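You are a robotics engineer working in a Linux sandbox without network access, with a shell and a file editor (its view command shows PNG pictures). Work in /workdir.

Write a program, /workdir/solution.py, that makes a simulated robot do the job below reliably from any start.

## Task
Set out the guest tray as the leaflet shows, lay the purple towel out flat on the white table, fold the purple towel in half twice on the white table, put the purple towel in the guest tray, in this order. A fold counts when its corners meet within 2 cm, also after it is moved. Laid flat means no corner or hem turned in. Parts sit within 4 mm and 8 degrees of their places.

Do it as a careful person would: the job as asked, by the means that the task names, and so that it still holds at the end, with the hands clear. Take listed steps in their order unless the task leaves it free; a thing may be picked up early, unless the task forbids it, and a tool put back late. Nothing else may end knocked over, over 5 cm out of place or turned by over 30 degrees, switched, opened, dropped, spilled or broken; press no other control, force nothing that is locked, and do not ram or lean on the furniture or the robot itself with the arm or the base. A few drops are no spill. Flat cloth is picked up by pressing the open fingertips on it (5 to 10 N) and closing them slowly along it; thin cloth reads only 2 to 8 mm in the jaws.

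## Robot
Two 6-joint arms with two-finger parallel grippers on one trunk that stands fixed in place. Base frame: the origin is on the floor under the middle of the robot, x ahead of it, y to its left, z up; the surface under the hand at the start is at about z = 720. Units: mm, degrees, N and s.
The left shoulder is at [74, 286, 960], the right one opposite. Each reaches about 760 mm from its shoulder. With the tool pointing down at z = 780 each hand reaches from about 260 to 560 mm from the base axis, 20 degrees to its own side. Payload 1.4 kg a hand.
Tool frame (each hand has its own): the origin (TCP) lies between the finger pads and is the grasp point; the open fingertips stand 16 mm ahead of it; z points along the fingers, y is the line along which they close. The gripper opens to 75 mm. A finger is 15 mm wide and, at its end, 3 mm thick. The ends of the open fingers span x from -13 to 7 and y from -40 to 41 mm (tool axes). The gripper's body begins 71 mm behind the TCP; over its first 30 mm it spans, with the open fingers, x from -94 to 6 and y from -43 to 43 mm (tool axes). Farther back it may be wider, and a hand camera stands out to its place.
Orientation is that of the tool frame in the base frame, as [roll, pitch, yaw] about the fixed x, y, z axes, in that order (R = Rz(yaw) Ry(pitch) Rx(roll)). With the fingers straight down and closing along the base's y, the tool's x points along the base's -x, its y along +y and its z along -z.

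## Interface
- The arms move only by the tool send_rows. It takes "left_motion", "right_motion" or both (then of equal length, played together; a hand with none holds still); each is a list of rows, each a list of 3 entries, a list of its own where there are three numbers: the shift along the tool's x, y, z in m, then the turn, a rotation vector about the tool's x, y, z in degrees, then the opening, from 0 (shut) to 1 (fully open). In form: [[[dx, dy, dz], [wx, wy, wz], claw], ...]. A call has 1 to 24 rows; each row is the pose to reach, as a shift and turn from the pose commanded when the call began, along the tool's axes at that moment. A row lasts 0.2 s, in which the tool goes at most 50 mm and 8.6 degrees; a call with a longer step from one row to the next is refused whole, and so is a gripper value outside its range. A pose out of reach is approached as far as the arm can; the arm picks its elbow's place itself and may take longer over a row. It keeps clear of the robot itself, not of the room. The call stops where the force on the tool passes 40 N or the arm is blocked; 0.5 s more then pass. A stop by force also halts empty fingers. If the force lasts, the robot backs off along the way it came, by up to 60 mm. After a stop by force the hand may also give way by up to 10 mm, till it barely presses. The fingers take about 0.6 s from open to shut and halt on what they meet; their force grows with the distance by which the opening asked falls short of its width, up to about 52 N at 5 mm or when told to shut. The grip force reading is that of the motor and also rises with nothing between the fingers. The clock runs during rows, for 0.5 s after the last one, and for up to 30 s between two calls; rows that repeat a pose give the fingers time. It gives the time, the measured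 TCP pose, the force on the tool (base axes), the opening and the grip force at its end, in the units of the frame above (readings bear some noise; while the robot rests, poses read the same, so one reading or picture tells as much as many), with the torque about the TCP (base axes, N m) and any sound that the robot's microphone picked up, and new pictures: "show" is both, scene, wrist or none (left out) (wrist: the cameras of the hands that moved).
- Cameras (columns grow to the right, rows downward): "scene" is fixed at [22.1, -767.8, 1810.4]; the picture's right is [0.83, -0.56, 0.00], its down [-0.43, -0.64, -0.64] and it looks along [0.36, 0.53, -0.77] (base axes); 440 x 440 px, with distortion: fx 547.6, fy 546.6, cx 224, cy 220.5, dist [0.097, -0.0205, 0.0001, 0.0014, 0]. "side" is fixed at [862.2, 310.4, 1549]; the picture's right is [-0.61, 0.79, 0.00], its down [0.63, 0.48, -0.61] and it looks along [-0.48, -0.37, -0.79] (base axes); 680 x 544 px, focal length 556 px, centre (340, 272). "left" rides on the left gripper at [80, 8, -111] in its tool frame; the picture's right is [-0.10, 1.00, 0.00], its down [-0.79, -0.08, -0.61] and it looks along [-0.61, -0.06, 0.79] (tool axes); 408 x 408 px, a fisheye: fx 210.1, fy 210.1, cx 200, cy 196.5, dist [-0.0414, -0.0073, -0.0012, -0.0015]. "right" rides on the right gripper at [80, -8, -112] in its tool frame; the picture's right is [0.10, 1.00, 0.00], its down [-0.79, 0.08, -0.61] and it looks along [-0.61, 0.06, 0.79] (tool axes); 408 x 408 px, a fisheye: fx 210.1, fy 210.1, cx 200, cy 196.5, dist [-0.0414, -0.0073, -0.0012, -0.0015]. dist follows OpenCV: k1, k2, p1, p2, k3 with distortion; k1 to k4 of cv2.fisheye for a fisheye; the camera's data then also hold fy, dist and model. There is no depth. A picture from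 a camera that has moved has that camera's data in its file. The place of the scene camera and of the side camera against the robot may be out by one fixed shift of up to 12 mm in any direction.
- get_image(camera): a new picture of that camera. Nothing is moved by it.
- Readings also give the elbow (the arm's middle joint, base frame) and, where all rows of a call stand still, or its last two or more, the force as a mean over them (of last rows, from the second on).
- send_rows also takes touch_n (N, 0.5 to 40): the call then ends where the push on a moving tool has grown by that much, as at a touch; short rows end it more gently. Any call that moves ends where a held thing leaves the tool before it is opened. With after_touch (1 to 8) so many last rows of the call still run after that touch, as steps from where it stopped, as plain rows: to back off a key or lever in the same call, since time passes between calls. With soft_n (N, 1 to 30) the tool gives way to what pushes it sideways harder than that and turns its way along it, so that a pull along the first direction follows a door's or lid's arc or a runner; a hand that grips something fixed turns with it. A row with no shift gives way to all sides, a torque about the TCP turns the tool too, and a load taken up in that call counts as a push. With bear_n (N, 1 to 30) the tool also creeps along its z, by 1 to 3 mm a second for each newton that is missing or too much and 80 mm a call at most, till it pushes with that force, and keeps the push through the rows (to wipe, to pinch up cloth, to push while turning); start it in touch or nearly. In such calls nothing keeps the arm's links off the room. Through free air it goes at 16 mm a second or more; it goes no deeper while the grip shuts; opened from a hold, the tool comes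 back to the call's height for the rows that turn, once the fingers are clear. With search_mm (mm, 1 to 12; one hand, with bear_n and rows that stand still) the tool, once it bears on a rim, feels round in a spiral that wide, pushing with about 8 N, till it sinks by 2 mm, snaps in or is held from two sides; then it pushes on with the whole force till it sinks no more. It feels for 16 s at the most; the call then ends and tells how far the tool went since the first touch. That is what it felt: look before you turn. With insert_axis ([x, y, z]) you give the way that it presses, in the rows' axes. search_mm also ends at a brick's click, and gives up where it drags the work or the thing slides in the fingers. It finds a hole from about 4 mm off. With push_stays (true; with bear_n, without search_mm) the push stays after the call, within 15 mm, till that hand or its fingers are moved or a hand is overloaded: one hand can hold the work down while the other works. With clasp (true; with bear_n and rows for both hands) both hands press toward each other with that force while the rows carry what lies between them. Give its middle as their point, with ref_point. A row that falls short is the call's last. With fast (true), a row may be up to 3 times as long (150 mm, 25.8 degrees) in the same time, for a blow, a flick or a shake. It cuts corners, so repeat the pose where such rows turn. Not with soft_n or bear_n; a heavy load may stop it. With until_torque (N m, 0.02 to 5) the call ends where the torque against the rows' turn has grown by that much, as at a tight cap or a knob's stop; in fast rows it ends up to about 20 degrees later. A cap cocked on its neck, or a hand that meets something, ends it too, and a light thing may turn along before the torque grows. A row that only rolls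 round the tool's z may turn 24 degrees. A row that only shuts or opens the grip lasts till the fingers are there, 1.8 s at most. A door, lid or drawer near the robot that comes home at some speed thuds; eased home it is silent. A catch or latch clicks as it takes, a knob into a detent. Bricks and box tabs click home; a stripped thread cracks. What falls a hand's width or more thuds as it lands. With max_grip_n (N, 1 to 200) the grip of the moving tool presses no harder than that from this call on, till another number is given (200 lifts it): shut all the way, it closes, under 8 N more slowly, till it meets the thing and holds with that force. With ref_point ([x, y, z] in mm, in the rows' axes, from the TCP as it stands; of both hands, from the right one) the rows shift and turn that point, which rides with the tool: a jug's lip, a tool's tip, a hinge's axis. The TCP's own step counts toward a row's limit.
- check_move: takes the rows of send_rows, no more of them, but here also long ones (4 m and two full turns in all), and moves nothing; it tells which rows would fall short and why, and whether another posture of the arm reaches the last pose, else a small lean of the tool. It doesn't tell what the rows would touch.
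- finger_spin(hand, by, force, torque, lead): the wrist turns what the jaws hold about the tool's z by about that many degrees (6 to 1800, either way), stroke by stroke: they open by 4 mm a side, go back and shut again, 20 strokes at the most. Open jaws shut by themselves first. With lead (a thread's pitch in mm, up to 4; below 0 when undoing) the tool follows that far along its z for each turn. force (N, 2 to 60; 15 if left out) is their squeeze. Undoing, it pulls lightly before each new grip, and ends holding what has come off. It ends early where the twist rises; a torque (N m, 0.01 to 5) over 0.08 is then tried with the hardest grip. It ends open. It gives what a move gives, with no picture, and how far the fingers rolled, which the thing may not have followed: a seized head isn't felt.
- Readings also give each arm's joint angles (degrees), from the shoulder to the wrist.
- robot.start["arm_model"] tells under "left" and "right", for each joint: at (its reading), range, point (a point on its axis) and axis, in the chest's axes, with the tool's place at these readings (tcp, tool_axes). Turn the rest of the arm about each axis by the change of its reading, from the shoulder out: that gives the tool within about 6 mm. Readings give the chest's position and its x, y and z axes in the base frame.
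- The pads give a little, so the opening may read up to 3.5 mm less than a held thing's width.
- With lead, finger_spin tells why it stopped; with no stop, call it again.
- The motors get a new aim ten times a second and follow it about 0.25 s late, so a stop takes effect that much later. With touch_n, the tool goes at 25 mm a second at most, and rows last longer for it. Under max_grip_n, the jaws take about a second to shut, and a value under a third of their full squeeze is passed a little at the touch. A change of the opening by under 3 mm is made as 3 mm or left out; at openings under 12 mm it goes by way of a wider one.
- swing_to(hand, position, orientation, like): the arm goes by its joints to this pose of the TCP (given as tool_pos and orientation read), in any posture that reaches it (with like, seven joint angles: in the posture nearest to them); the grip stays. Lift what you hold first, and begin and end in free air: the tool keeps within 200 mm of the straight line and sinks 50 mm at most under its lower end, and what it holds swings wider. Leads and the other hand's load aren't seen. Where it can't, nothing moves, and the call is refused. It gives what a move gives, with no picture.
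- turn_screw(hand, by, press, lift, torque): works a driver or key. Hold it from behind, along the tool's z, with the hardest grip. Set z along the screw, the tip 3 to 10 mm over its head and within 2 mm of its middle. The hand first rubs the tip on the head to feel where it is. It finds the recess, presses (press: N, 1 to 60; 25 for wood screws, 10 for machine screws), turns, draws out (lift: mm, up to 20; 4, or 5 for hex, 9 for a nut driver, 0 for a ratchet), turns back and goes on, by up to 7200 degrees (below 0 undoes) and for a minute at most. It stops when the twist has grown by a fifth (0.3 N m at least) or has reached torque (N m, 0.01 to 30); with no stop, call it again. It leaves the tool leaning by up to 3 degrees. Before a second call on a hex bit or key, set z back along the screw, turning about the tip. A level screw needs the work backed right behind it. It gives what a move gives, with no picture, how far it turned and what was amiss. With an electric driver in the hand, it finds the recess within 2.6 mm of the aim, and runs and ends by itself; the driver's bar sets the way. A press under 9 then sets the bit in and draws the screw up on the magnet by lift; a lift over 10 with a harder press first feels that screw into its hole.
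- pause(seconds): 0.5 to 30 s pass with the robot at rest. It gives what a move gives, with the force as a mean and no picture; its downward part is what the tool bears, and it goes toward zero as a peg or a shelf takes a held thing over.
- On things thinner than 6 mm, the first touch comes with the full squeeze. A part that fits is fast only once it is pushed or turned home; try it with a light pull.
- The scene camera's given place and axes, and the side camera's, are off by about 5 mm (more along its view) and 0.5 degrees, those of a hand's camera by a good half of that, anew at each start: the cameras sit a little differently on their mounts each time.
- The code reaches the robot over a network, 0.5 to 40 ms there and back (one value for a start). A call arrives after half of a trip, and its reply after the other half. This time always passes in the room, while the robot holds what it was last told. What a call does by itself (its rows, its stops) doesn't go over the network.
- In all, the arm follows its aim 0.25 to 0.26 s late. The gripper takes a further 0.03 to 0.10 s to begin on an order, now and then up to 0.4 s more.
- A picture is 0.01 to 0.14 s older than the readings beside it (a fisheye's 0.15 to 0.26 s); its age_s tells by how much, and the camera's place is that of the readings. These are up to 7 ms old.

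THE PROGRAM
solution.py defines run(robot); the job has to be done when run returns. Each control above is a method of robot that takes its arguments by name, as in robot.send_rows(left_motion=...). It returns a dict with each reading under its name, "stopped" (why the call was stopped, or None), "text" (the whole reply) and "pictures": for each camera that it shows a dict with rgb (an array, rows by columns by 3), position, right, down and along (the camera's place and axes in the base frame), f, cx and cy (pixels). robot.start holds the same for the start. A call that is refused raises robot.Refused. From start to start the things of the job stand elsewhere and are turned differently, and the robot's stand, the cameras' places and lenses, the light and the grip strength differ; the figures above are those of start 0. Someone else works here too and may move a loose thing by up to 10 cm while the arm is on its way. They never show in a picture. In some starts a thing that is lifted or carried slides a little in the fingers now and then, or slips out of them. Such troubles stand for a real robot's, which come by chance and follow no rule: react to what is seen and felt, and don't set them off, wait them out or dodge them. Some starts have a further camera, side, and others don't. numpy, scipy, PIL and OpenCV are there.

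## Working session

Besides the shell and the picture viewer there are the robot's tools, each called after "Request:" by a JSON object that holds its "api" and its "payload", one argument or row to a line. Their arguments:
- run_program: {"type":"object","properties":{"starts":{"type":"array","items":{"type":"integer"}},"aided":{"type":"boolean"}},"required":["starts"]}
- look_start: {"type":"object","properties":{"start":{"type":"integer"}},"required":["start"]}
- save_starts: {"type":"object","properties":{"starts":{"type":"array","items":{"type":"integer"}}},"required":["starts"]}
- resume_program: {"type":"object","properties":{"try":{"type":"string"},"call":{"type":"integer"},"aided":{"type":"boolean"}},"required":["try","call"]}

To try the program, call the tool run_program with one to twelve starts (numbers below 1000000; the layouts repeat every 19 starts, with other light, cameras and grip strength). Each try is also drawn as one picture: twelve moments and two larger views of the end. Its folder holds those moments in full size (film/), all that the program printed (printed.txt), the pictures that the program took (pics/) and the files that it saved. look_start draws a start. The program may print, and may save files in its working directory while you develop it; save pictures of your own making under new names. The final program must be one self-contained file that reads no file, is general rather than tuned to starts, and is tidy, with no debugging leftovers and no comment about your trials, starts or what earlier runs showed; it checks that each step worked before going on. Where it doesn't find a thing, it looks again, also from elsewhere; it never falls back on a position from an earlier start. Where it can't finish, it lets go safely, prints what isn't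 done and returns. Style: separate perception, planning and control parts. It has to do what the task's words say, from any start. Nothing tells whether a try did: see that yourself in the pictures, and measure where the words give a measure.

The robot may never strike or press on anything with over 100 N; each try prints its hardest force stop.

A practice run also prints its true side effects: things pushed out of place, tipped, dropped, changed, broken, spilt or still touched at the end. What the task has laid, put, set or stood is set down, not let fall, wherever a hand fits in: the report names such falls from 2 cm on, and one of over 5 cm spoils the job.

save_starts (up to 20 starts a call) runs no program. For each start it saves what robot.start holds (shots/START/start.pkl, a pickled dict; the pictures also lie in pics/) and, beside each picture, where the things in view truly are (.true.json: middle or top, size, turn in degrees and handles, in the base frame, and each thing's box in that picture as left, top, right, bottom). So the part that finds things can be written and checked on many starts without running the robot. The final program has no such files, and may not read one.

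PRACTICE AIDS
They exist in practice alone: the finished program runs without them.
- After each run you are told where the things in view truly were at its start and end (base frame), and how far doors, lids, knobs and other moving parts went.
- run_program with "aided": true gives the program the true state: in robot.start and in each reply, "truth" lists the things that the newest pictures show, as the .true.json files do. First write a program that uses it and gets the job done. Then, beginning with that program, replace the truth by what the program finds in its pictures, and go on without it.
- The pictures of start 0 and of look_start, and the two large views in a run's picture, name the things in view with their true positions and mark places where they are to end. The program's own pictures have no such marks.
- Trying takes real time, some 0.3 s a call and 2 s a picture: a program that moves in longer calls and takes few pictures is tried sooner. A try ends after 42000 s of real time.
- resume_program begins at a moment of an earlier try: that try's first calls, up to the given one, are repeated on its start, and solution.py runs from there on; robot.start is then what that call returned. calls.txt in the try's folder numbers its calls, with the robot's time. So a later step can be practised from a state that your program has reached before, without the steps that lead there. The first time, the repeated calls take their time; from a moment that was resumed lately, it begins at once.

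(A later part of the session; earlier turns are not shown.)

```bash
cd /workdir; python t118.py 043 044 045 046 047 2>&1 | cut -c1-200; grep -n "TOWEL_\|LAYER\|STRIPE_PITCH" src/*.py | grep " = " | head
```

```text
045 171 b 31 u  9 in 26 bite 45 z 732 F  9 w [7.5] c0 [  6   5 -17] c3 [ 20   0 -20] | c0  -9 c3  -8 S 32 top 759
045 172 b 26 u  0 in 22 bite 40 z 729 F 12 w [6.9] c0 [16  7 -5] c3 [ 12   0 -20] | c0 -13 c3 -16 S 23 top 762
045 173 b 28 u -0 in 25 bite 40 z 730 F 11 w [8.7] c0 [  1   3 -11] c3 [  2   1 -17] | c0  -4 c3   7 S 39 top 760
045 174 b 33 u  5 in 24 bite 41 z 729 F 10 w [5.8] c0 [ -4   1 -10] c3 [ 15   6 -19] | c0  -4 c3 -17 S 20 top 762
045 175 b 32 u  4 in 26 bite 39 z 730 F 13 w [8.7] c0 [-3  0 -9] c3 [ 20  -6 -17] | c0 -13 c3 -20 S 25 top 758
045 176 b 30 u -3 in 21 bite 41 z 727 F 13 w [6.1, 6.1] c0 [ -1   3 -14] c3 [  8   2 -20] | c0 -22 c3  -9 S 43 top 758
045 177 b 36 u  6 in 25 bite 40 z 730 F 12 w [8.6] c0 [ 11   5 -17] c3 [24 -7 -9] | c0 -12 c3 -27 S 21 top 757
045 178 b 23 u -1 in 23 bite 40 z 727 F 13 w [8.4] c0 [16  7 -8] c3 [ 10  -1 -21] | c0   0 c3  -4 S 19 top 760
045 179 b 32 u  4 in 22 bite 39 z 728 F 11 w [6.8] c0 [-9  0 -5] c3 [ 13   3 -19] | c0  -4 c3   6 S 42 top 756
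045 180 b 35 u  7 in 25 bite 43 z 730 F  7 w [7.7] c0 [-4  2 -9] c3 [ 16   8 -18] | c0  -6 c3  10 S 51 top 760
045 182 b 29 u  0 in 24 bite 39 z 728 F 14 w [8.6] c0 [ -3   1 -16] c3 [ 10   2 -19] | c0  -8 c3   3 S 40 top 755
046 171 b  4 u  4 in 30 bite 42 z 732 F 11 w [11.2] c0 [ 22  15 -12] c3 [ 19  14 -26] | c0 -15 c3   2 S 21 top 761
046 172 b  6 u  2 in 22 bite 40 z 730 F 11 w [7.8] c0 [15  7 -6] c3 [  7   1 -37] | c0 -10 c3   5 S 21 top 765
046 173 b 10 u -3 in 25 bite 39 z 729 F 12 w [8.3] c0 [ 15   6 -12] c3 [ -7   1 -24] | c0   0 c3  21 S 31 top 765
046 174 b  9 u -4 in 25 bite 41 z 730 F 12 w [8.5] c0 [ 17   6 -12] c3 [ -7   1 -24] | c0  -3 c3  24 S 36 top 763
046 175 b  8 u -4 in 25 bite 39 z 730 F 11 w [7.8] c0 [20  6 -6] c3 [  6   1 -34] | c0  -9 c3   6 S 23 top 764
046 176 b  7 u -5 in 22 bite 41 z 727 F 15 w [7.5] c0 [20  6 -4] c3 [  4   1 -31] | c0  -9 c3   4 S 20 top 760
046 177 b  6 u -3 in 25 bite 38 z 730 F 10 w [8.2] c0 [20  8 -5] c3 [  6   1 -34] | c0  -7 c3   1 S 14 top 760
046 178 b  4 u -2 in 23 bite 39 z 728 F 10 w [6.6] c0 [16  6 -6] c3 [  2   3 -35] | c0  -4 c3   9 S 17 top 762
046 179 b  5 u -4 in 24 bite 36 z 728 F 12 w [6.1] c0 [  4   4 -16] c3 [ -5   2 -24] | c0  -1 c3  29 S 35 top 759
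046 180 b  4 u  0 in 20 bite 40 z 729 F 10 w [6.3] c0 [17  8 -5] c3 [  4   5 -34] | c0  -8 c3  10 S 22 top 761
046 181 b  7 u -7 in 22 bite 40 z 726 F 14 w [7.4, 7.4] c0 [ 13   6 -11] c3 [ 10   3 -21] | c0 -12 c3   8 S 27 top 762
046 182 b  8 u -1 in 22 bite 39 z 729 F 11 w [8.6] c0 [  6   3 -13] c3 [ -6   1 -26] | c0 -13 c3   4 S 25 top 761
047 171 b  5 u -1 in 27 bite 40 z 732 F 10 w [8.5] c0 [22  9 -6] c3 [ 10   1 -36] | c0 -10 c3  -2 S 13 top 759
047 172 b 12 u  1 in 21 bite 39 z 729 F 11 w [5.0, 6.2] c0 [ -1   3 -14] c3 [-12   2 -26] | c0  -4 c3  10 S 26 top 761
047 173 b 18 u -0 in 25 bite 40 z 730 F  9 w [6.3] c0 [18  7 -4] c3 [ 10   1 -21] | c0  -9 c3  -7 S 20 top 762
047 174 b 11 u -6 in 25 bite 40 z 730 F 14 w [7.3] c0 [ 17   5 -12] c3 [ -8   1 -21] | c0 -16 c3   9 S 36 top 762
047 175 b 14 u -0 in 25 bite 40 z 731 F 12 w [7.2] c0 [  0   3 -16] c3 [ -2   1 -27] | c0 -14 c3  -1 S 27 top 760
047 176 b  7 u -2 in 20 bite 40 z 727 F 15 w [4.9, 7.2] c0 [  4   4 -17] c3 [ -2   2 -28] | c0 -21 c3   1 S 29 top 760
047 177 b 11 u -3 in 26 bite 38 z 730 F 10 w [8.3] c0 [  4   3 -13] c3 [ -5   2 -26] | c0  -8 c3   9 S 28 top 762
047 178 b 13 u -2 in 23 bite 40 z 727 F 13 w [6.2] c0 [  3   3 -14] c3 [  5   1 -20] | c0 -10 c3  -6 S 17 top 760
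047 179 b 15 u  7 in 22 bite 39 z 728 F 11 w [6.5] c0 [  1   3 -16] c3 [  2   3 -28] | c0  -9 c3  12 S 36 top 757
047 180 b  8 u  1 in 24 bite 39 z 728 F 13 w [7.8] c0 [ 16   8 -10] c3 [ -1   4 -29] | c0 -28 c3   3 S 39 top 766
047 181 b 10 u -5 in 22 bite 41 z 726 F 16 w [7.0, 6.6, 7.0] c0 [  8   6 -11] c3 [  8   3 -20] | c0 -17 c3   8 S 35 top 759
047 182 b 15 u -2 in 22 bite 41 z 729 F 12 w [6.1] c0 [19  4 -4] c3 [ 10  -1 -21] | c0  -2 c3   5 S 22 top 760
src/b_shapes.py:34:TOWEL_LENGTH = 410.0
src/b_shapes.py:35:TOWEL_WIDTH = 270.0
src/b_shapes.py:36:STRIPE_PITCH = TOWEL_LENGTH / 6
src/b_shapes.py:38:LAYER = 4.5
src/i_towel_plan.py:18:        self.middle = self.right + TOWEL_WIDTH / 2
src/i_towel_plan.py:64:    slack = TOWEL_LENGTH - towel.lengths
src/i_towel_plan.py:159:        self.top = TABLE + layers * LAYER
src/i_towel_plan.py:223:    length, hover, line = TOWEL_LENGTH, 58.0, 292.0
src/i_towel_plan.py:242:    length, hover, line = TOWEL_WIDTH, 48.0, 312.0
src/i_towel_plan.py:262:    HANGING = TOWEL_WIDTH / 2 - INSET
```

```bash
cd /workdir; for s in 173 174 181; do echo == $s; grep -B7 STOPPED runs/048_start$s/out.txt | cut -c1-200; done
```

```text
== 173
#158 t=221 w=1659 corner [309,33] [310,33] TRUE [[311,27,728],[575,57,723],[576,59,729],[334,32,734]] 0.5
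#159 t=221 w=1660 corner [292,237] None TRUE [[311,27,728],[575,57,723],[576,59,729],[334,32,734]] 0.5
#159 t=221 w=1660 TRIAL strip TRUE [[311,27,728],[575,57,723],[576,59,729],[334,32,734]] 0.5
#162 t=224 w=1689 touched [337,61,730] [-1,-2,9] | [321,213,727] [-1,2,7] |
#163 t=225 w=1700 pressed [336,61,729] [0,0,9] | [321,214,727] [1,2,8] |
#164 t=228 w=1743 pinched [345,63,729] [-3,-2,11] 6.3 | [319,212,725] [-2,0,8] 0.0 |
   #166 t=230.0 stopped in row 3 (left hand): the held thing left the tool; the commanded pose is now the  
#166 t=230 w=1779 STOPPED a move ended early (stopped in row 3 (left hand): the held thing left the tool; the commanded pose is now the measured one)
== 174
#125 t=177 w=1097 corner [314,26] [313,26] TRUE [[314,20,726],[580,35,723],[583,39,728],[337,24,733]] 0.51
#126 t=177 w=1098 corner [304,238] [301,231] TRUE [[314,20,726],[580,35,723],[583,39,728],[337,24,733]] 0.51
#126 t=177 w=1098 TRIAL strip TRUE [[314,20,726],[580,35,723],[583,39,728],[337,24,733]] 0.51
#129 t=180 w=1123 touched [342,52,730] [-1,-2,7] | [334,204,728] [-2,2,7] |
#130 t=181 w=1135 pressed [341,52,730] [-1,-1,9] | [334,206,727] [1,0,7] |
#131 t=184 w=1177 pinched [349,56,729] [-4,-3,11] 7.2 | [333,204,726] [-2,1,9] 0.1 |
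   #133 t=186.3 stopped in row 3 (left hand): the held thing left the tool; the commanded pose is now the  
#133 t=186 w=1254 STOPPED a move ended early (stopped in row 3 (left hand): the held thing left the tool; the commanded pose is now the measured one)
== 181
#104 t=157 w=804 corner [295,7] [298,1] TRUE [[296,1,726],[567,30,723],[567,26,728],[308,6,740]] 0.51
#105 t=157 w=805 corner [286,216] [281,214] TRUE [[296,1,726],[567,30,723],[567,26,728],[308,6,740]] 0.51
#105 t=157 w=805 TRIAL strip TRUE [[296,1,726],[567,30,723],[567,26,728],[308,6,740]] 0.51
#107 t=160 w=827 touched [324,28,728] [-2,-2,8] | [314,189,728] [0,2,8] |
#108 t=161 w=840 pressed [323,28,727] [-2,-1,10] | [313,190,727] [-2,0,6] |
#109 t=163 w=883 pinched [334,30,727] [-2,-2,12] 6.8 | [311,189,726] [-3,0,9] 0.0 |
   #111 t=165.4 stopped in row 3 (left hand): the held thing left the tool; the commanded pose is now the  
#111 t=165 w=913 STOPPED a move ended early (stopped in row 3 (left hand): the held thing left the tool; the commanded pose is now the measured one)
```

```bash
cd /workdir; cat exp/dev.py; cat exp/e40.py; cat t45.py
```

```text
# ---------------------------------------------------------------- development harness
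import os, pickle, builtins, traceback, copy
real_run = run
np.set_printoptions(precision=1, suppress=True, linewidth=220)
START = int(os.getcwd().split('start')[-1].split('_')[0]) if 'start' in os.getcwd() else 0
VARIANT = START // 19
_out = open('out.txt', 'w') if 'runs' in os.getcwd() else None
def say(*a): builtins.print(*a, file=_out, flush=True)
def wall():
    open('.t', 'w').write('x'); return os.stat('.t').st_mtime
class Recorder:
    def __init__(s, robot):
        s.robot = robot; s.start = robot.start; s.Refused = robot.Refused; s.truth = {}; s.raw = {}; s.scene = s.frame = s.view = None; s.fv = open('views.pkl', 'wb'); s.n = 0; s.t0 = wall(); s.f = open('log.pkl', 'wb'); s.clock = 0
        s.keep('start', {}, robot.start)
    def keep(s, name, kw, res):
        for t in res.get('truth', []): s.raw[t['name']] = t
        if getattr(s.scene, 'centred', 0) and s.frame is None and 'bamboo guest tray' in s.raw:
            t = s.raw['bamboo guest tray']; s.frame = s.scene.tray @ on_floor(t['centre'], t['yaw'] + 90).inverse(); say('frame', s.scene.tray.p - at_height(t['centre'], 0), round(s.frame.yaw, 1))
        for k, t in s.raw.items():
            s.truth[k] = t if s.frame is None or 'centre' not in t else {**t, 'centre': s.frame.outward(t['centre']), 'yaw': t.get('yaw', 0) + s.frame.yaw, **({'own_corners': s.frame.outward(t['own_corners'])} if 'own_corners' in t else {})}
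        s.clock = res.get('clock', s.clock); small = dict(res); s.flush_view()
        if name != 'start': small['pictures'] = {k: {**p, 'rgb': cv2.imencode('.jpg', np.asarray(p['rgb']), [cv2.IMWRITE_JPEG_QUALITY, 97, cv2.IMWRITE_JPEG_SAMPLING_FACTOR, cv2.IMWRITE_JPEG_SAMPLING_FACTOR_444])[1].ravel()} for k, p in res.get('pictures', {}).items()}
        pickle.dump((name, kw, small), s.f); s.f.flush(); return res
    def flush_view(s):
        if s.view is not None and s.scene is not None and s.scene.tray is not None:
            n, side, v, hand, tag, truth = s.view
            pickle.dump(dict(n=n, side=side, camera=(v.camera.p, v.camera.R), mount=(v.mount.p, v.mount.R), opening=v.opening, hand=(hand.p, hand.R), tag=tag, tray=(s.scene.tray.p, s.scene.tray.R), truth=truth), s.fv); s.fv.flush()
        s.view = None
    def __getattr__(s, name):
        def call(**kw):
            s.n += 1
            res = s.keep(name, kw, getattr(s.robot, name)(**kw))
            odd = [f'{k}:{str(v)[:70]}' for k, v in res.items() if ('short' in k or 'sound' in k or 'reach' in k) and v]
            if res.get('stopped') or odd: say(f'   #{s.n} t={s.clock}', (res.get('stopped') or '')[:90], odd or '')
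            return res
        return call
    def mark(s, *a): say(f'#{s.n} t={s.clock:.0f} w={wall() - s.t0:.0f}', *a)
    def state(s, body, scene):
        pickle.dump(dict(n=s.n, tray=(scene.tray.p, scene.tray.R), board=(scene.board.p, scene.board.R), truth=s.truth, start={k: v for k, v in s.start.items() if k != 'pictures'} | {'pictures': {k: {**p, 'rgb': None} for k, p in s.start['pictures'].items()}},
                         **{a.side: (a.aim.pose.p, a.aim.pose.R, a.aim.opening, a.aim.press, a.aim.slack, a.model.errors, a.model.sightings, a.mount.p, a.mount.R) for a in (body.left, body.right)}), open(f'state{s.n}.pkl', 'wb'))
    def towel(s, tag='', cam=None):
        if cam: s.get_image(camera=cam)
        if 'purple towel' not in s.truth: return s.mark('STAGE', tag)
        t = s.truth['purple towel']; C = np.array(t['own_corners'])
        s.mark('TOWEL', tag, np.round(C).astype(int).tolist(), 'sides', np.linalg.norm(C - np.roll(C, -1, 0), axis=1).astype(int), 'top', t['top_z'], 'open', t['lies_open']); return C
REC = []
def fmt(a):
    if isinstance(a, (tuple, list)) and any(isinstance(b, np.ndarray) for b in a): return ' '.join(fmt(b) for b in a) + ' |'
    return str(np.round(a).astype(int).tolist()).replace(' ', '') if isinstance(a, np.ndarray) else str(a).replace(', ', ',')
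NAMES={'shampoo bottle':'small shampoo bottle','conditioner bottle':'small conditioner bottle','body wash bottle':'small body wash bottle','lotion bottle':'small lotion bottle','soap dish':'china soap dish','soap':'guest soap','jar':'cotton pad jar','lid':'wooden jar lid'}
def trace(*a, truth=False, part=None):
    t = REC[0].truth.get('purple towel') if truth else None; more = ['TRUE', fmt(np.array(t['own_corners'])), t['lies_open']] if t else []
    if part is not None and NAMES[part.name] in REC[0].truth:
        q = REC[0].truth[NAMES[part.name]]; T = REC[0].truth['bamboo guest tray']['centre']; c = at_height(q['centre'], q['foot_top_z'][0])
        more = ['| err', fmt(part.pose.outward(UP * part.shape.height / 2) - q['centre']), 'seat', fmt(c - at_height(T, 0) - part.seat), 'tilt', q['tilt']]
    REC[0].mark(*[fmt(round(b, 1) if isinstance(b, float) else b) for b in a], *more)
def keep_tags(rec, scene):
    tags = {}; look = scene.look
    def tagged(arm):
        v = look(arm); import sys; f = sys._getframe(2); w = f.f_locals.get('self'); p = f.f_locals.get('wanted') or f.f_locals.get('part') or getattr(w, 'load', None)
        if arm.side == 'right':
            tags[rec.n] = (f.f_code.co_name, p and p.name, v.camera.p, v.camera.R, v.mount.p, v.mount.R, v.opening, arm.pose.p, arm.pose.R, scene.tray.p, dict(rec.truth)); pickle.dump(tags, open('tags.pkl', 'wb'))
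        return v
    scene.look = tagged
def begin(robot, teach=('left', 'right')):
    rec = Recorder(robot); REC[:] = [rec]; body = Body(rec); scene = Scene(body); L, R = body.left, body.right
    if rec.truth:
        t = rec.truth['bamboo guest tray']['centre']; scene.tray = on_floor(t); scene.board = scene.tray @ on_floor(BOARD_MIDDLE)
    rec.fake = getattr(type(robot), 'fake', False)
    if rec.fake: scene.sight_tray = lambda arm: True; scene.look = lambda arm: arm.picture()
    scene.get_ready()
    rec.mark('taught')
    return rec, body, scene, L, R
def resumed(robot, path):
    S = pickle.load(open(path, 'rb')); now = robot.start; rec = Recorder(robot); REC[:] = [rec]; rec.start = S['start']; rec.truth = {**S['truth'], **rec.truth}; rec.fake = False
    body = Body(rec); scene = Scene(body); scene.tray = Pose(*S['tray']); scene.board = Pose(*S['board'])
    for a in (body.left, body.right):
        v = S[a.side]; a.aim = Aim(Pose(v[0], v[1]), v[2], slack=v[4]); a.model.errors, a.model.sightings, a.mount = v[5], v[6], Pose(v[7], v[8])
    body.pause(0.5)
    return rec, body, scene, body.left, body.right
_picture, _scene_init = Arm.picture, Scene.__init__
def picture(arm):
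    import sys; v = _picture(arm); f = sys._getframe(1); tag = []
    while f and len(tag) < 5: tag.append(f.f_code.co_name); f = f.f_back
    if REC: REC[0].view = (REC[0].n, arm.side, v, arm.pose, tag, dict(REC[0].truth))
    return v
def scene_init(s, body): _scene_init(s, body); REC[0].scene = s
Arm.picture, Scene.__init__ = picture, scene_init
_centre = Scene.centre_on_robot
def centre(s): s.first = s.tray; _centre(s); s.centred = 1
Scene.centre_on_robot = centre
def whole(robot):
    rec = Recorder(robot); REC[:] = [rec]; rec.fake = getattr(type(robot), 'fake', False)
    if rec.fake: fake_all(rec)
    real_run(rec); rec.mark('DONE'); rec.flush_view()
def fake_all(rec):
    def ready(scene):
        scene.tray = on_floor(rec.truth['bamboo guest tray']['centre']); scene.board = scene.tray @ on_floor(BOARD_MIDDLE)
    Scene.find_tray = ready; Scene.sight_tray = lambda s, arm: True; Scene.look = lambda s, arm: arm.picture()
    def true(p):
        t = rec.truth[NAMES[p.name]]; return on_floor(t['centre'], t['yaw'] + 90, t['foot_top_z'][0])
    G = globals(); G['locate'] = lambda p, *s: p.pose or true(p); G['fit_part'] = lambda s, p, pose, *a: Sighting(pose, 100, 100, .5)
    TrayWork.on_seat = lambda w, p, pose, *a: norm((pose.p - w.seat_of(p).p)[:2]) < 9; take = TrayWork.take
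    def t(w, p, g):
        R = w.arm; jaws = R.jaws
        def j(o, **k): jaws(g.width); R.width = g.width
        R.jaws = j; take(w, p, g); R.jaws = jaws
    TrayWork.take = t
    if os.environ.get('NOPARTS'): TrayWork.set_out = lambda w: None
    seq = []
    def rect(c, hx, hy, h=0, hems=(True, False)): return Outline([np.array(c) + turned(vec(a * hx, b * hy), h) for a, b in ((1, -1), (1, 1), (-1, 1), (-1, -1))], 1, hems)
    def find(*a):
        if not seq:
            p = Workplace(rec.scene.board); C = np.array(rec.truth['purple towel']['own_corners'])[:, :2]
            seq.extend([Outline(C, 1, (True, False)), rect((p.near + 205, p.middle), 205, 135), rect((394, p.middle), 102, 135), rect((432, p.middle + 90), 102, 135, -43), rect(p.turned, 135, 102, 4, (False, True)),
                        rect((392, p.turned[1]), 68, 102, 0, (False, True)), rect(p.stacked + 25, 68, 102, 38, (False, True)), rect(p.stacked + vec(*eval(os.environ.get('OFF', '0,0'))), 102, 68, p.stacked_heading + float(os.environ.get('DH', 0))), rect(rec.scene.tray.p[:2] + BAY, 102, 68)])
            if C[:2, 0].mean() < p.far - 30: seq.insert(1, rect((p.far - 120, p.middle), 120, 135))
        return seq.pop(0)
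    G['find_towel'] = find; ClothSight.edge = ClothSight.stripe = lambda *a, **k: None; ClothSight.corner = lambda s, guess, *a: guess
def run(robot):
    try: globals().get('experiment', whole)(robot)
    except Exception: say('CRASH', *[l.split(', ', 1)[-1][:150] for l in traceback.format_exc().split('\n')[1:] if l.startswith('  File') or not l.startswith(' ')][-6:]); builtins.print('failed, see out.txt')
import glob
def towel_only(robot):
    rec = Recorder(robot); REC[:] = [rec]; rec.fake = getattr(type(robot), 'fake', False)
    if rec.fake: fake_all(rec)
    body = Body(rec); scene = Scene(body); towel = TowelWork(body, scene); scene.get_ready()
    old = sorted(glob.glob(f'/workdir/runs/045_start{START}/state*.pkl'), key=lambda f: int(f.split('state')[-1][:-4]))
    if old and not rec.fake:
        S = pickle.load(open(old[0], 'rb')); m = body.right.model; say('inject', len(m.sightings), len(S['right'][6]), scene.first.p - S['tray'][0], scene.tray.p - scene.first.p)
        m.sightings = S['right'][6]; m.shift_sightings(scene.tray.p - S['tray'][0])
    return rec, body, scene, towel
def finish(rec, towel, *steps):
    try:
        for step in steps: step()
    except (Trouble, rec.Refused) as t: rec.mark('STOPPED', t); towel.let_go()
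    rec.mark('DONE'); rec.flush_view()
def experiment(robot):
    rec, body, scene, towel = towel_only(robot)
    finish(rec, towel, towel.lay_flat, towel.fold_twice, towel.put_in_tray)
import sys,re,glob,numpy as np
def f(D): return str(np.round(D).astype(int).tolist()).replace(' ','').replace('],[','|').replace('[[','[').replace(']]',']')
rows=[];show=sys.argv[2].split(',') if len(sys.argv)>2 else ['FOLD2','STACKED','END']
for fn in glob.glob(f'runs/{sys.argv[1]}_start*/out.txt'):
    o=[fn.split('start')[1][:-8].rjust(3)];W=[]
    for l in open(fn):
        if 'CRASH' in l or 'STOPPED' in l: o.append(l[-40:].strip())
        if ' pinched ' in l: W.append('/'.join(re.findall(r'\] (\S+) \|',l)))
        m=re.search(r'TOWEL (\w+) (\[\[.*?\]\])',l)
        if not m: continue
        C=np.array(eval(m[2]),float)
        if m[1]=='FOLD1':
            v=(C[1]-C[0])[:2];v/=np.linalg.norm(v);A=np.array([[v[1],-v[0],0],[v[0],v[1],0],[0,0,1]]).T
            o.append('w'+','.join(W)+' 1:'+f(np.array([C[2]-C[1],C[3]-C[0]])@A));W=[]
        elif m[1] in show:
            D=C[[1,2,3,0]]-C[1]
            D=D if m[1]!='FOLD2' else np.c_[-D[:,1],D[:,0],D[:,2]]
            H=np.linalg.norm(D[:,None,:2]-D[None,:,:2],axis=2)
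            o.append(('w'+','.join(W)+' ')*bool(W)+m[1][0]+f(D[1:])+f'={H.max():.0f}');W=[]
    rows.append(' '.join(o))
print('(u hemward, v outward, z) bottom to top');print(*sorted(rows),sep='\n')
```

```bash
cd /workdir; cat src/f_towel.py; for s in 171 175 176 178 179 180; do grep -E "hems|peeled|pinched" runs/048_start$s/out.txt | tail -4 | cut -c1-200; done
```

```text
# =============================================================================
# Perception: the towel
# =============================================================================

CLOTH_RIM = 2.5
HEM_BAND = 7.5


def left_of(way):
    return vec(-way[1], way[0])


class Line:
    """A line on the table through `point`; `normal` points off the cloth."""

    def __init__(self, point, normal):
        self.point, self.normal = np.array(point[:2], float), unit(normal)

    def beyond(self, point):
        return float((point[:2] - self.point) @ self.normal)

    def moved(self, distance):
        return Line(self.point + self.normal * distance, self.normal)

    def foot(self, point):
        return point[:2] - self.normal * self.beyond(point)

    def meet(self, other):
        return np.linalg.solve([self.normal, other.normal], [self.normal @ self.point, other.normal @ other.point])


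def line_through(found, middle, normal, length):
    """The line through most of these (place along, offset from) a line by `middle`; None if too few agree."""
    if len(found) < 5:
        return None
    places, shifts = np.array(found).T
    weights = (np.abs(shifts - np.median(shifts)) < 4 + 0.1 * length) * 1.0
    design = np.c_[np.ones(len(places)), places]
    for scale in (6.0, 3.0, 2.0, 2.0):
        shift, slope = np.linalg.solve(design.T @ (design * weights[:, None]) + np.diag([1e-6, 150.0]), design.T @ (weights * shifts))
        weights = 1 / (1 + ((shifts - shift - slope * places) / scale) ** 2) ** 2
    if weights.sum() < 3.5:
        return None
    return Line(middle + normal * (shift + 0.25), normal - slope * left_of(normal))


class ClothSight:
    """What a few pictures show of the purple cloth, asked for by places in the world."""

    def __init__(self, *views):
        self.views = views
        self.layers = []
        for view in views:
            purple = np.clip(view.saturation / 0.3 - 0.5, 0, 1) * view.coloured(268, 27, 0.0, 25)
            self.layers.append(np.dstack([purple, view.unknown()]).astype(np.float32))

    def purple(self, places, z):
        """From 0 to 1 at each place, as the nearest camera that sees it has it; nan where none does."""
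        points = np.concatenate([places, np.full(places.shape[:-1] + (1,), z)], axis=-1)
        result, nearest = np.full(places.shape[:-1], np.nan), np.full(places.shape[:-1], np.inf)
        for view, layers in zip(self.views, self.layers):
            values = sample(layers, view.project(points))
            distance = np.linalg.norm(points - view.camera.p, axis=-1)
            better = (values[..., 1] < 0.1) & (distance < nearest)
            result[better], nearest[better] = values[..., 0][better], distance[better]
        return result

    def _across(self, middle, normal, length, z, offsets):
        """Pairs of a place along the line through `middle` and the purple at these offsets from it."""
        along = np.arange(-length / 2, length / 2 + 1, 3.0)
        return zip(along, self.purple(middle + along[:, None, None] * left_of(normal) + offsets[None, :, None] * normal, z))

    def border(self, middle, normal, length, z, reach=20.0, outermost=False):
        """The line near `middle` where the purple ends toward `normal`; None if it isn't seen."""
        offsets, found = np.arange(-reach - 10, reach + 4, 0.5), []
        for place, profile in self._across(middle, normal, length, z, offsets):
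            ends = [k for k in np.flatnonzero((profile[:-1] > 0.5) & (profile[1:] <= 0.5))
                    if 20 <= k < len(offsets) - 6 and (profile[k - 20:k] > 0.5).all() and (profile[k + 1:k + 6] <= 0.5).all()]
            if ends:
                found.append((place, offsets[ends].max() if outermost else min(offsets[ends], key=abs)))
        return line_through(found, middle, normal, length)

    def base(self, middle, normal, length, reach):
        """Where the cloth meets the table, seen from beyond that edge: its cut side is purple even at a hem."""
        offsets, found = np.arange(-reach, reach + 4, 0.5), []
        for place, profile in self._across(middle, normal, length, TABLE + 1, offsets):
            last = np.flatnonzero(profile > 0.15).max(initial=-1)
            if 0 <= last < len(offsets) - 5 and not np.isnan(profile[last:last + 5]).any():
                found.append((place, offsets[last]))
        return line_through(found, middle, normal, length)

    def edge(self, middle, normal, length, z, reach=20.0, hem=False):
        """An outer edge of the cloth. At a hem a white band lies beyond the purple."""
        if hem and all(Line(middle, normal).beyond(view.camera.p) > 50 for view in self.views):
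            return self.base(middle, normal, length, max(reach, 20.0))
        line = self.border(middle, normal, length, z, reach, outermost=not hem)
        return line and line.moved(HEM_BAND if hem else -CLOTH_RIM)

    def hems_beyond(self, middle, normal, z):
        """How far the outermost of several hems lies beyond `middle`, seen from over them; None if none is seen."""
        top, lower = self.border(middle, normal, 45.0, z, 35.0), self.base(middle, normal, 45.0, 36.0)
        return top and max(HEM_BAND - top.beyond(middle), -lower.beyond(middle) - CLOTH_RIM if lower else -np.inf)

    def stripe(self, middle, normal, length, z, reach=28.0):
        near = self.border(middle - normal * STRIPE_WIDTH / 2, normal, length, z, reach)
        far = near and self.border(near.point + near.normal * STRIPE_WIDTH, -near.normal, length, z, 7.0)
        return far and Line((near.point + far.point) / 2, near.normal - far.normal)

    def corner(self, guess, way, side, z, reach, hems):
        """Where the edges that face `way` and `side` meet near the guess; None unless both are seen."""
        lines = [Line(guess, way), Line(guess, side)]
        for search in (reach, 8.0):
            for k in (1, 0):
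                own, other = lines[k], lines[1 - k]
                middle = own.foot(own.meet(other) - other.normal * 45)
                lines[k] = self.edge(middle, own.normal, 66.0, z, search, hems[k])
                if lines[k] is None:
                    return None
        return lines[0].meet(lines[1])


class Outline:
    """The towel as it lies: its corners far right, far left, near left and near right, and the area it covers.

    `hems` tells whether the stripes run along its far edge, and whether along its right one.
    """

    def __init__(self, corners, area, hems):
        self.corners, self.area, self.hems = np.array(corners), area, hems
        self.far_right, self.far_left, self.near_left, self.near_right = self.corners
        self.middle = self.corners.mean(axis=0)
        self.ahead = unit(self.far_right + self.far_left - self.near_left - self.near_right)
        self.left = left_of(self.ahead)
        self.half = vec(self.ahead @ (self.far_right + self.far_left - 2 * self.middle),
                        self.left @ (self.far_left + self.near_left - 2 * self.middle)) / 2
        self.lengths = vec(norm(self.far_right - self.near_right), norm(self.far_left - self.near_left))
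        self.widths = vec(norm(self.near_left - self.near_right), norm(self.far_left - self.far_right))


def find_towel(sight, z, near_corner, far_corner):
    """The outline of the largest piece of purple cloth between these bounds; None unless it is seen well."""
    cell = 2.0
    places = np.stack(np.meshgrid(*[np.arange(low, high, cell) for low, high in zip(near_corner, far_corner)],
                                  indexing="ij"), axis=-1)
    purple = sight.purple(places, z)
    cloth = cv2.morphologyEx((purple > 0.5).astype(np.uint8), cv2.MORPH_OPEN, np.ones((3, 3)))
    cloth = ndimage.binary_fill_holes(cv2.morphologyEx(cloth, cv2.MORPH_CLOSE, np.ones((11, 11)), borderValue=0))
    labels, count = ndimage.label(cloth)
    if count == 0:
        return None
    cloth = labels == 1 + np.argmax(np.bincount(labels.ravel())[1:])
    around = ndimage.binary_dilation(cloth, iterations=3) & ~cloth
    if cloth.sum() * cell ** 2 < 12000 or np.isnan(purple[around]).mean() > 0.25:
        return None
    slopes = np.array(np.gradient(cv2.GaussianBlur(np.nan_to_num(purple, nan=1.0), (0, 0), 1.5)))
    across_stripes = np.sum((slopes[0] + 1j * slopes[1])[ndimage.binary_erosion(cloth, iterations=6)] ** 2)
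    grain = np.angle(across_stripes, deg=True) / 2
    ahead, hems = direction(wrap(grain, 90.0)), (abs(grain) < 45, abs(grain) >= 45)
    points, corners = places[cloth], []
    for end, flank in ((1, -1), (1, 1), (-1, 1), (-1, -1)):
        way, side = ahead * end, left_of(ahead) * flank
        rough = points[np.argmax(points @ (way + side))]
        fine = sight.corner(rough, way, side, z, 14.0, hems)
        corners.append(fine if fine is not None and norm(fine - rough) < 14 else rough)
    return Outline(corners, cloth.sum() * cell ** 2, hems)
#166 t=228 w=1891 pinched [320,119,731] [-3,-1,10] 5.4 | [317,252,725] [-3,2,9] 9.5 |
#208 t=294 w=2434 hems [444,277] 24.2 TRUE [[458,239,742],[451,280,723],[451,277,729],[478,249,735]] 0.3
#213 t=300 w=2518 pinched [296,189,736] [-3,-2,12] 7.1 | [448,235,727] [1,1,9] 8.2 |
#216 t=304 w=2566 peeled 0 7.1 TRUE [[440,220,797],[442,259,778],[435,254,785],[441,223,786]] 0.24
#175 t=244 w=2064 pinched [341,63,729] [-4,-3,12] 8.1 | [314,191,725] [-3,0,9] 8.1 |
#209 t=299 w=2523 hems [467,152] -12.9 TRUE [[463,154,743],[461,154,723],[459,159,728],[459,162,734]] 0.27
#214 t=307 w=2615 pinched [417,127,731] [2,-2,10] 12.6 | [295,152,732] [-1,1,12] 11.4 |
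#217 t=310 w=2666 peeled 0 12.3 TRUE [[408,140,819],[423,133,774],[424,138,784],[416,143,808]] 0.19
#177 t=243 w=1950 pinched [329,35,727] [-4,-2,12] 6.7 | [311,178,725] [-2,1,9] 8.7 |
#219 t=308 w=2483 hems [475,119] -11.9 TRUE [[471,121,744],[467,116,723],[463,122,728],[463,133,732]] 0.27
#224 t=316 w=2567 pinched [421,97,733] [0,-1,10] 10.4 | [293,123,730] [-2,2,14] 9.0 |
#227 t=320 w=2624 peeled 0 9.6 TRUE [[414,99,831],[431,89,769],[431,87,779],[430,106,809]] 0.19
#199 t=269 w=2142 pinched [340,162,728] [-4,-2,8] 7.0 | [316,309,726] [-4,1,8] 8.0 |
#249 t=348 w=2780 hems [422,304] 16.1 TRUE [[422,290,748],[439,308,723],[441,305,729],[425,308,736]] 0.26
#253 t=354 w=2841 pinched [292,219,732] [-3,-3,11] 8.6 | [413,257,731] [-1,0,11] 11.4 |
#256 t=357 w=2882 peeled 0 10.8 TRUE [[387,261,797],[415,272,771],[410,272,785],[385,277,802]] 0.19
#180 t=241 w=2018 pinched [323,73,727] [-4,-4,14] 8.3 | [323,211,724] [-2,1,9] 8.3 |
#222 t=307 w=2552 hems [464,145] -0.9 TRUE [[470,145,749],[460,150,723],[459,155,728],[464,160,733]] 0.28
#228 t=315 w=2658 pinched [420,121,732] [1,0,8] 12.2 | [291,155,731] [-2,2,14] 13.0 |
#231 t=319 w=2717 peeled 0 11.5 TRUE [[405,124,835],[428,129,777],[429,133,791],[424,138,815]] 0.2
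#167 t=226 w=1894 pinched [354,190,728] [-2,-2,10] 10.1 | [330,312,729] [0,-2,6] 8.3 |
#209 t=290 w=2475 hems [472,321] 8.3 TRUE [[491,306,741],[486,309,723],[483,313,728],[483,325,739]] 0.28
#214 t=297 w=2561 pinched [335,241,736] [-2,-3,11] 8.4 | [452,272,731] [-1,1,9] 8.9 |
#217 t=300 w=2621 peeled 0 7.9 TRUE [[447,289,810],[449,281,780],[442,282,777],[450,296,784]] 0.2
```

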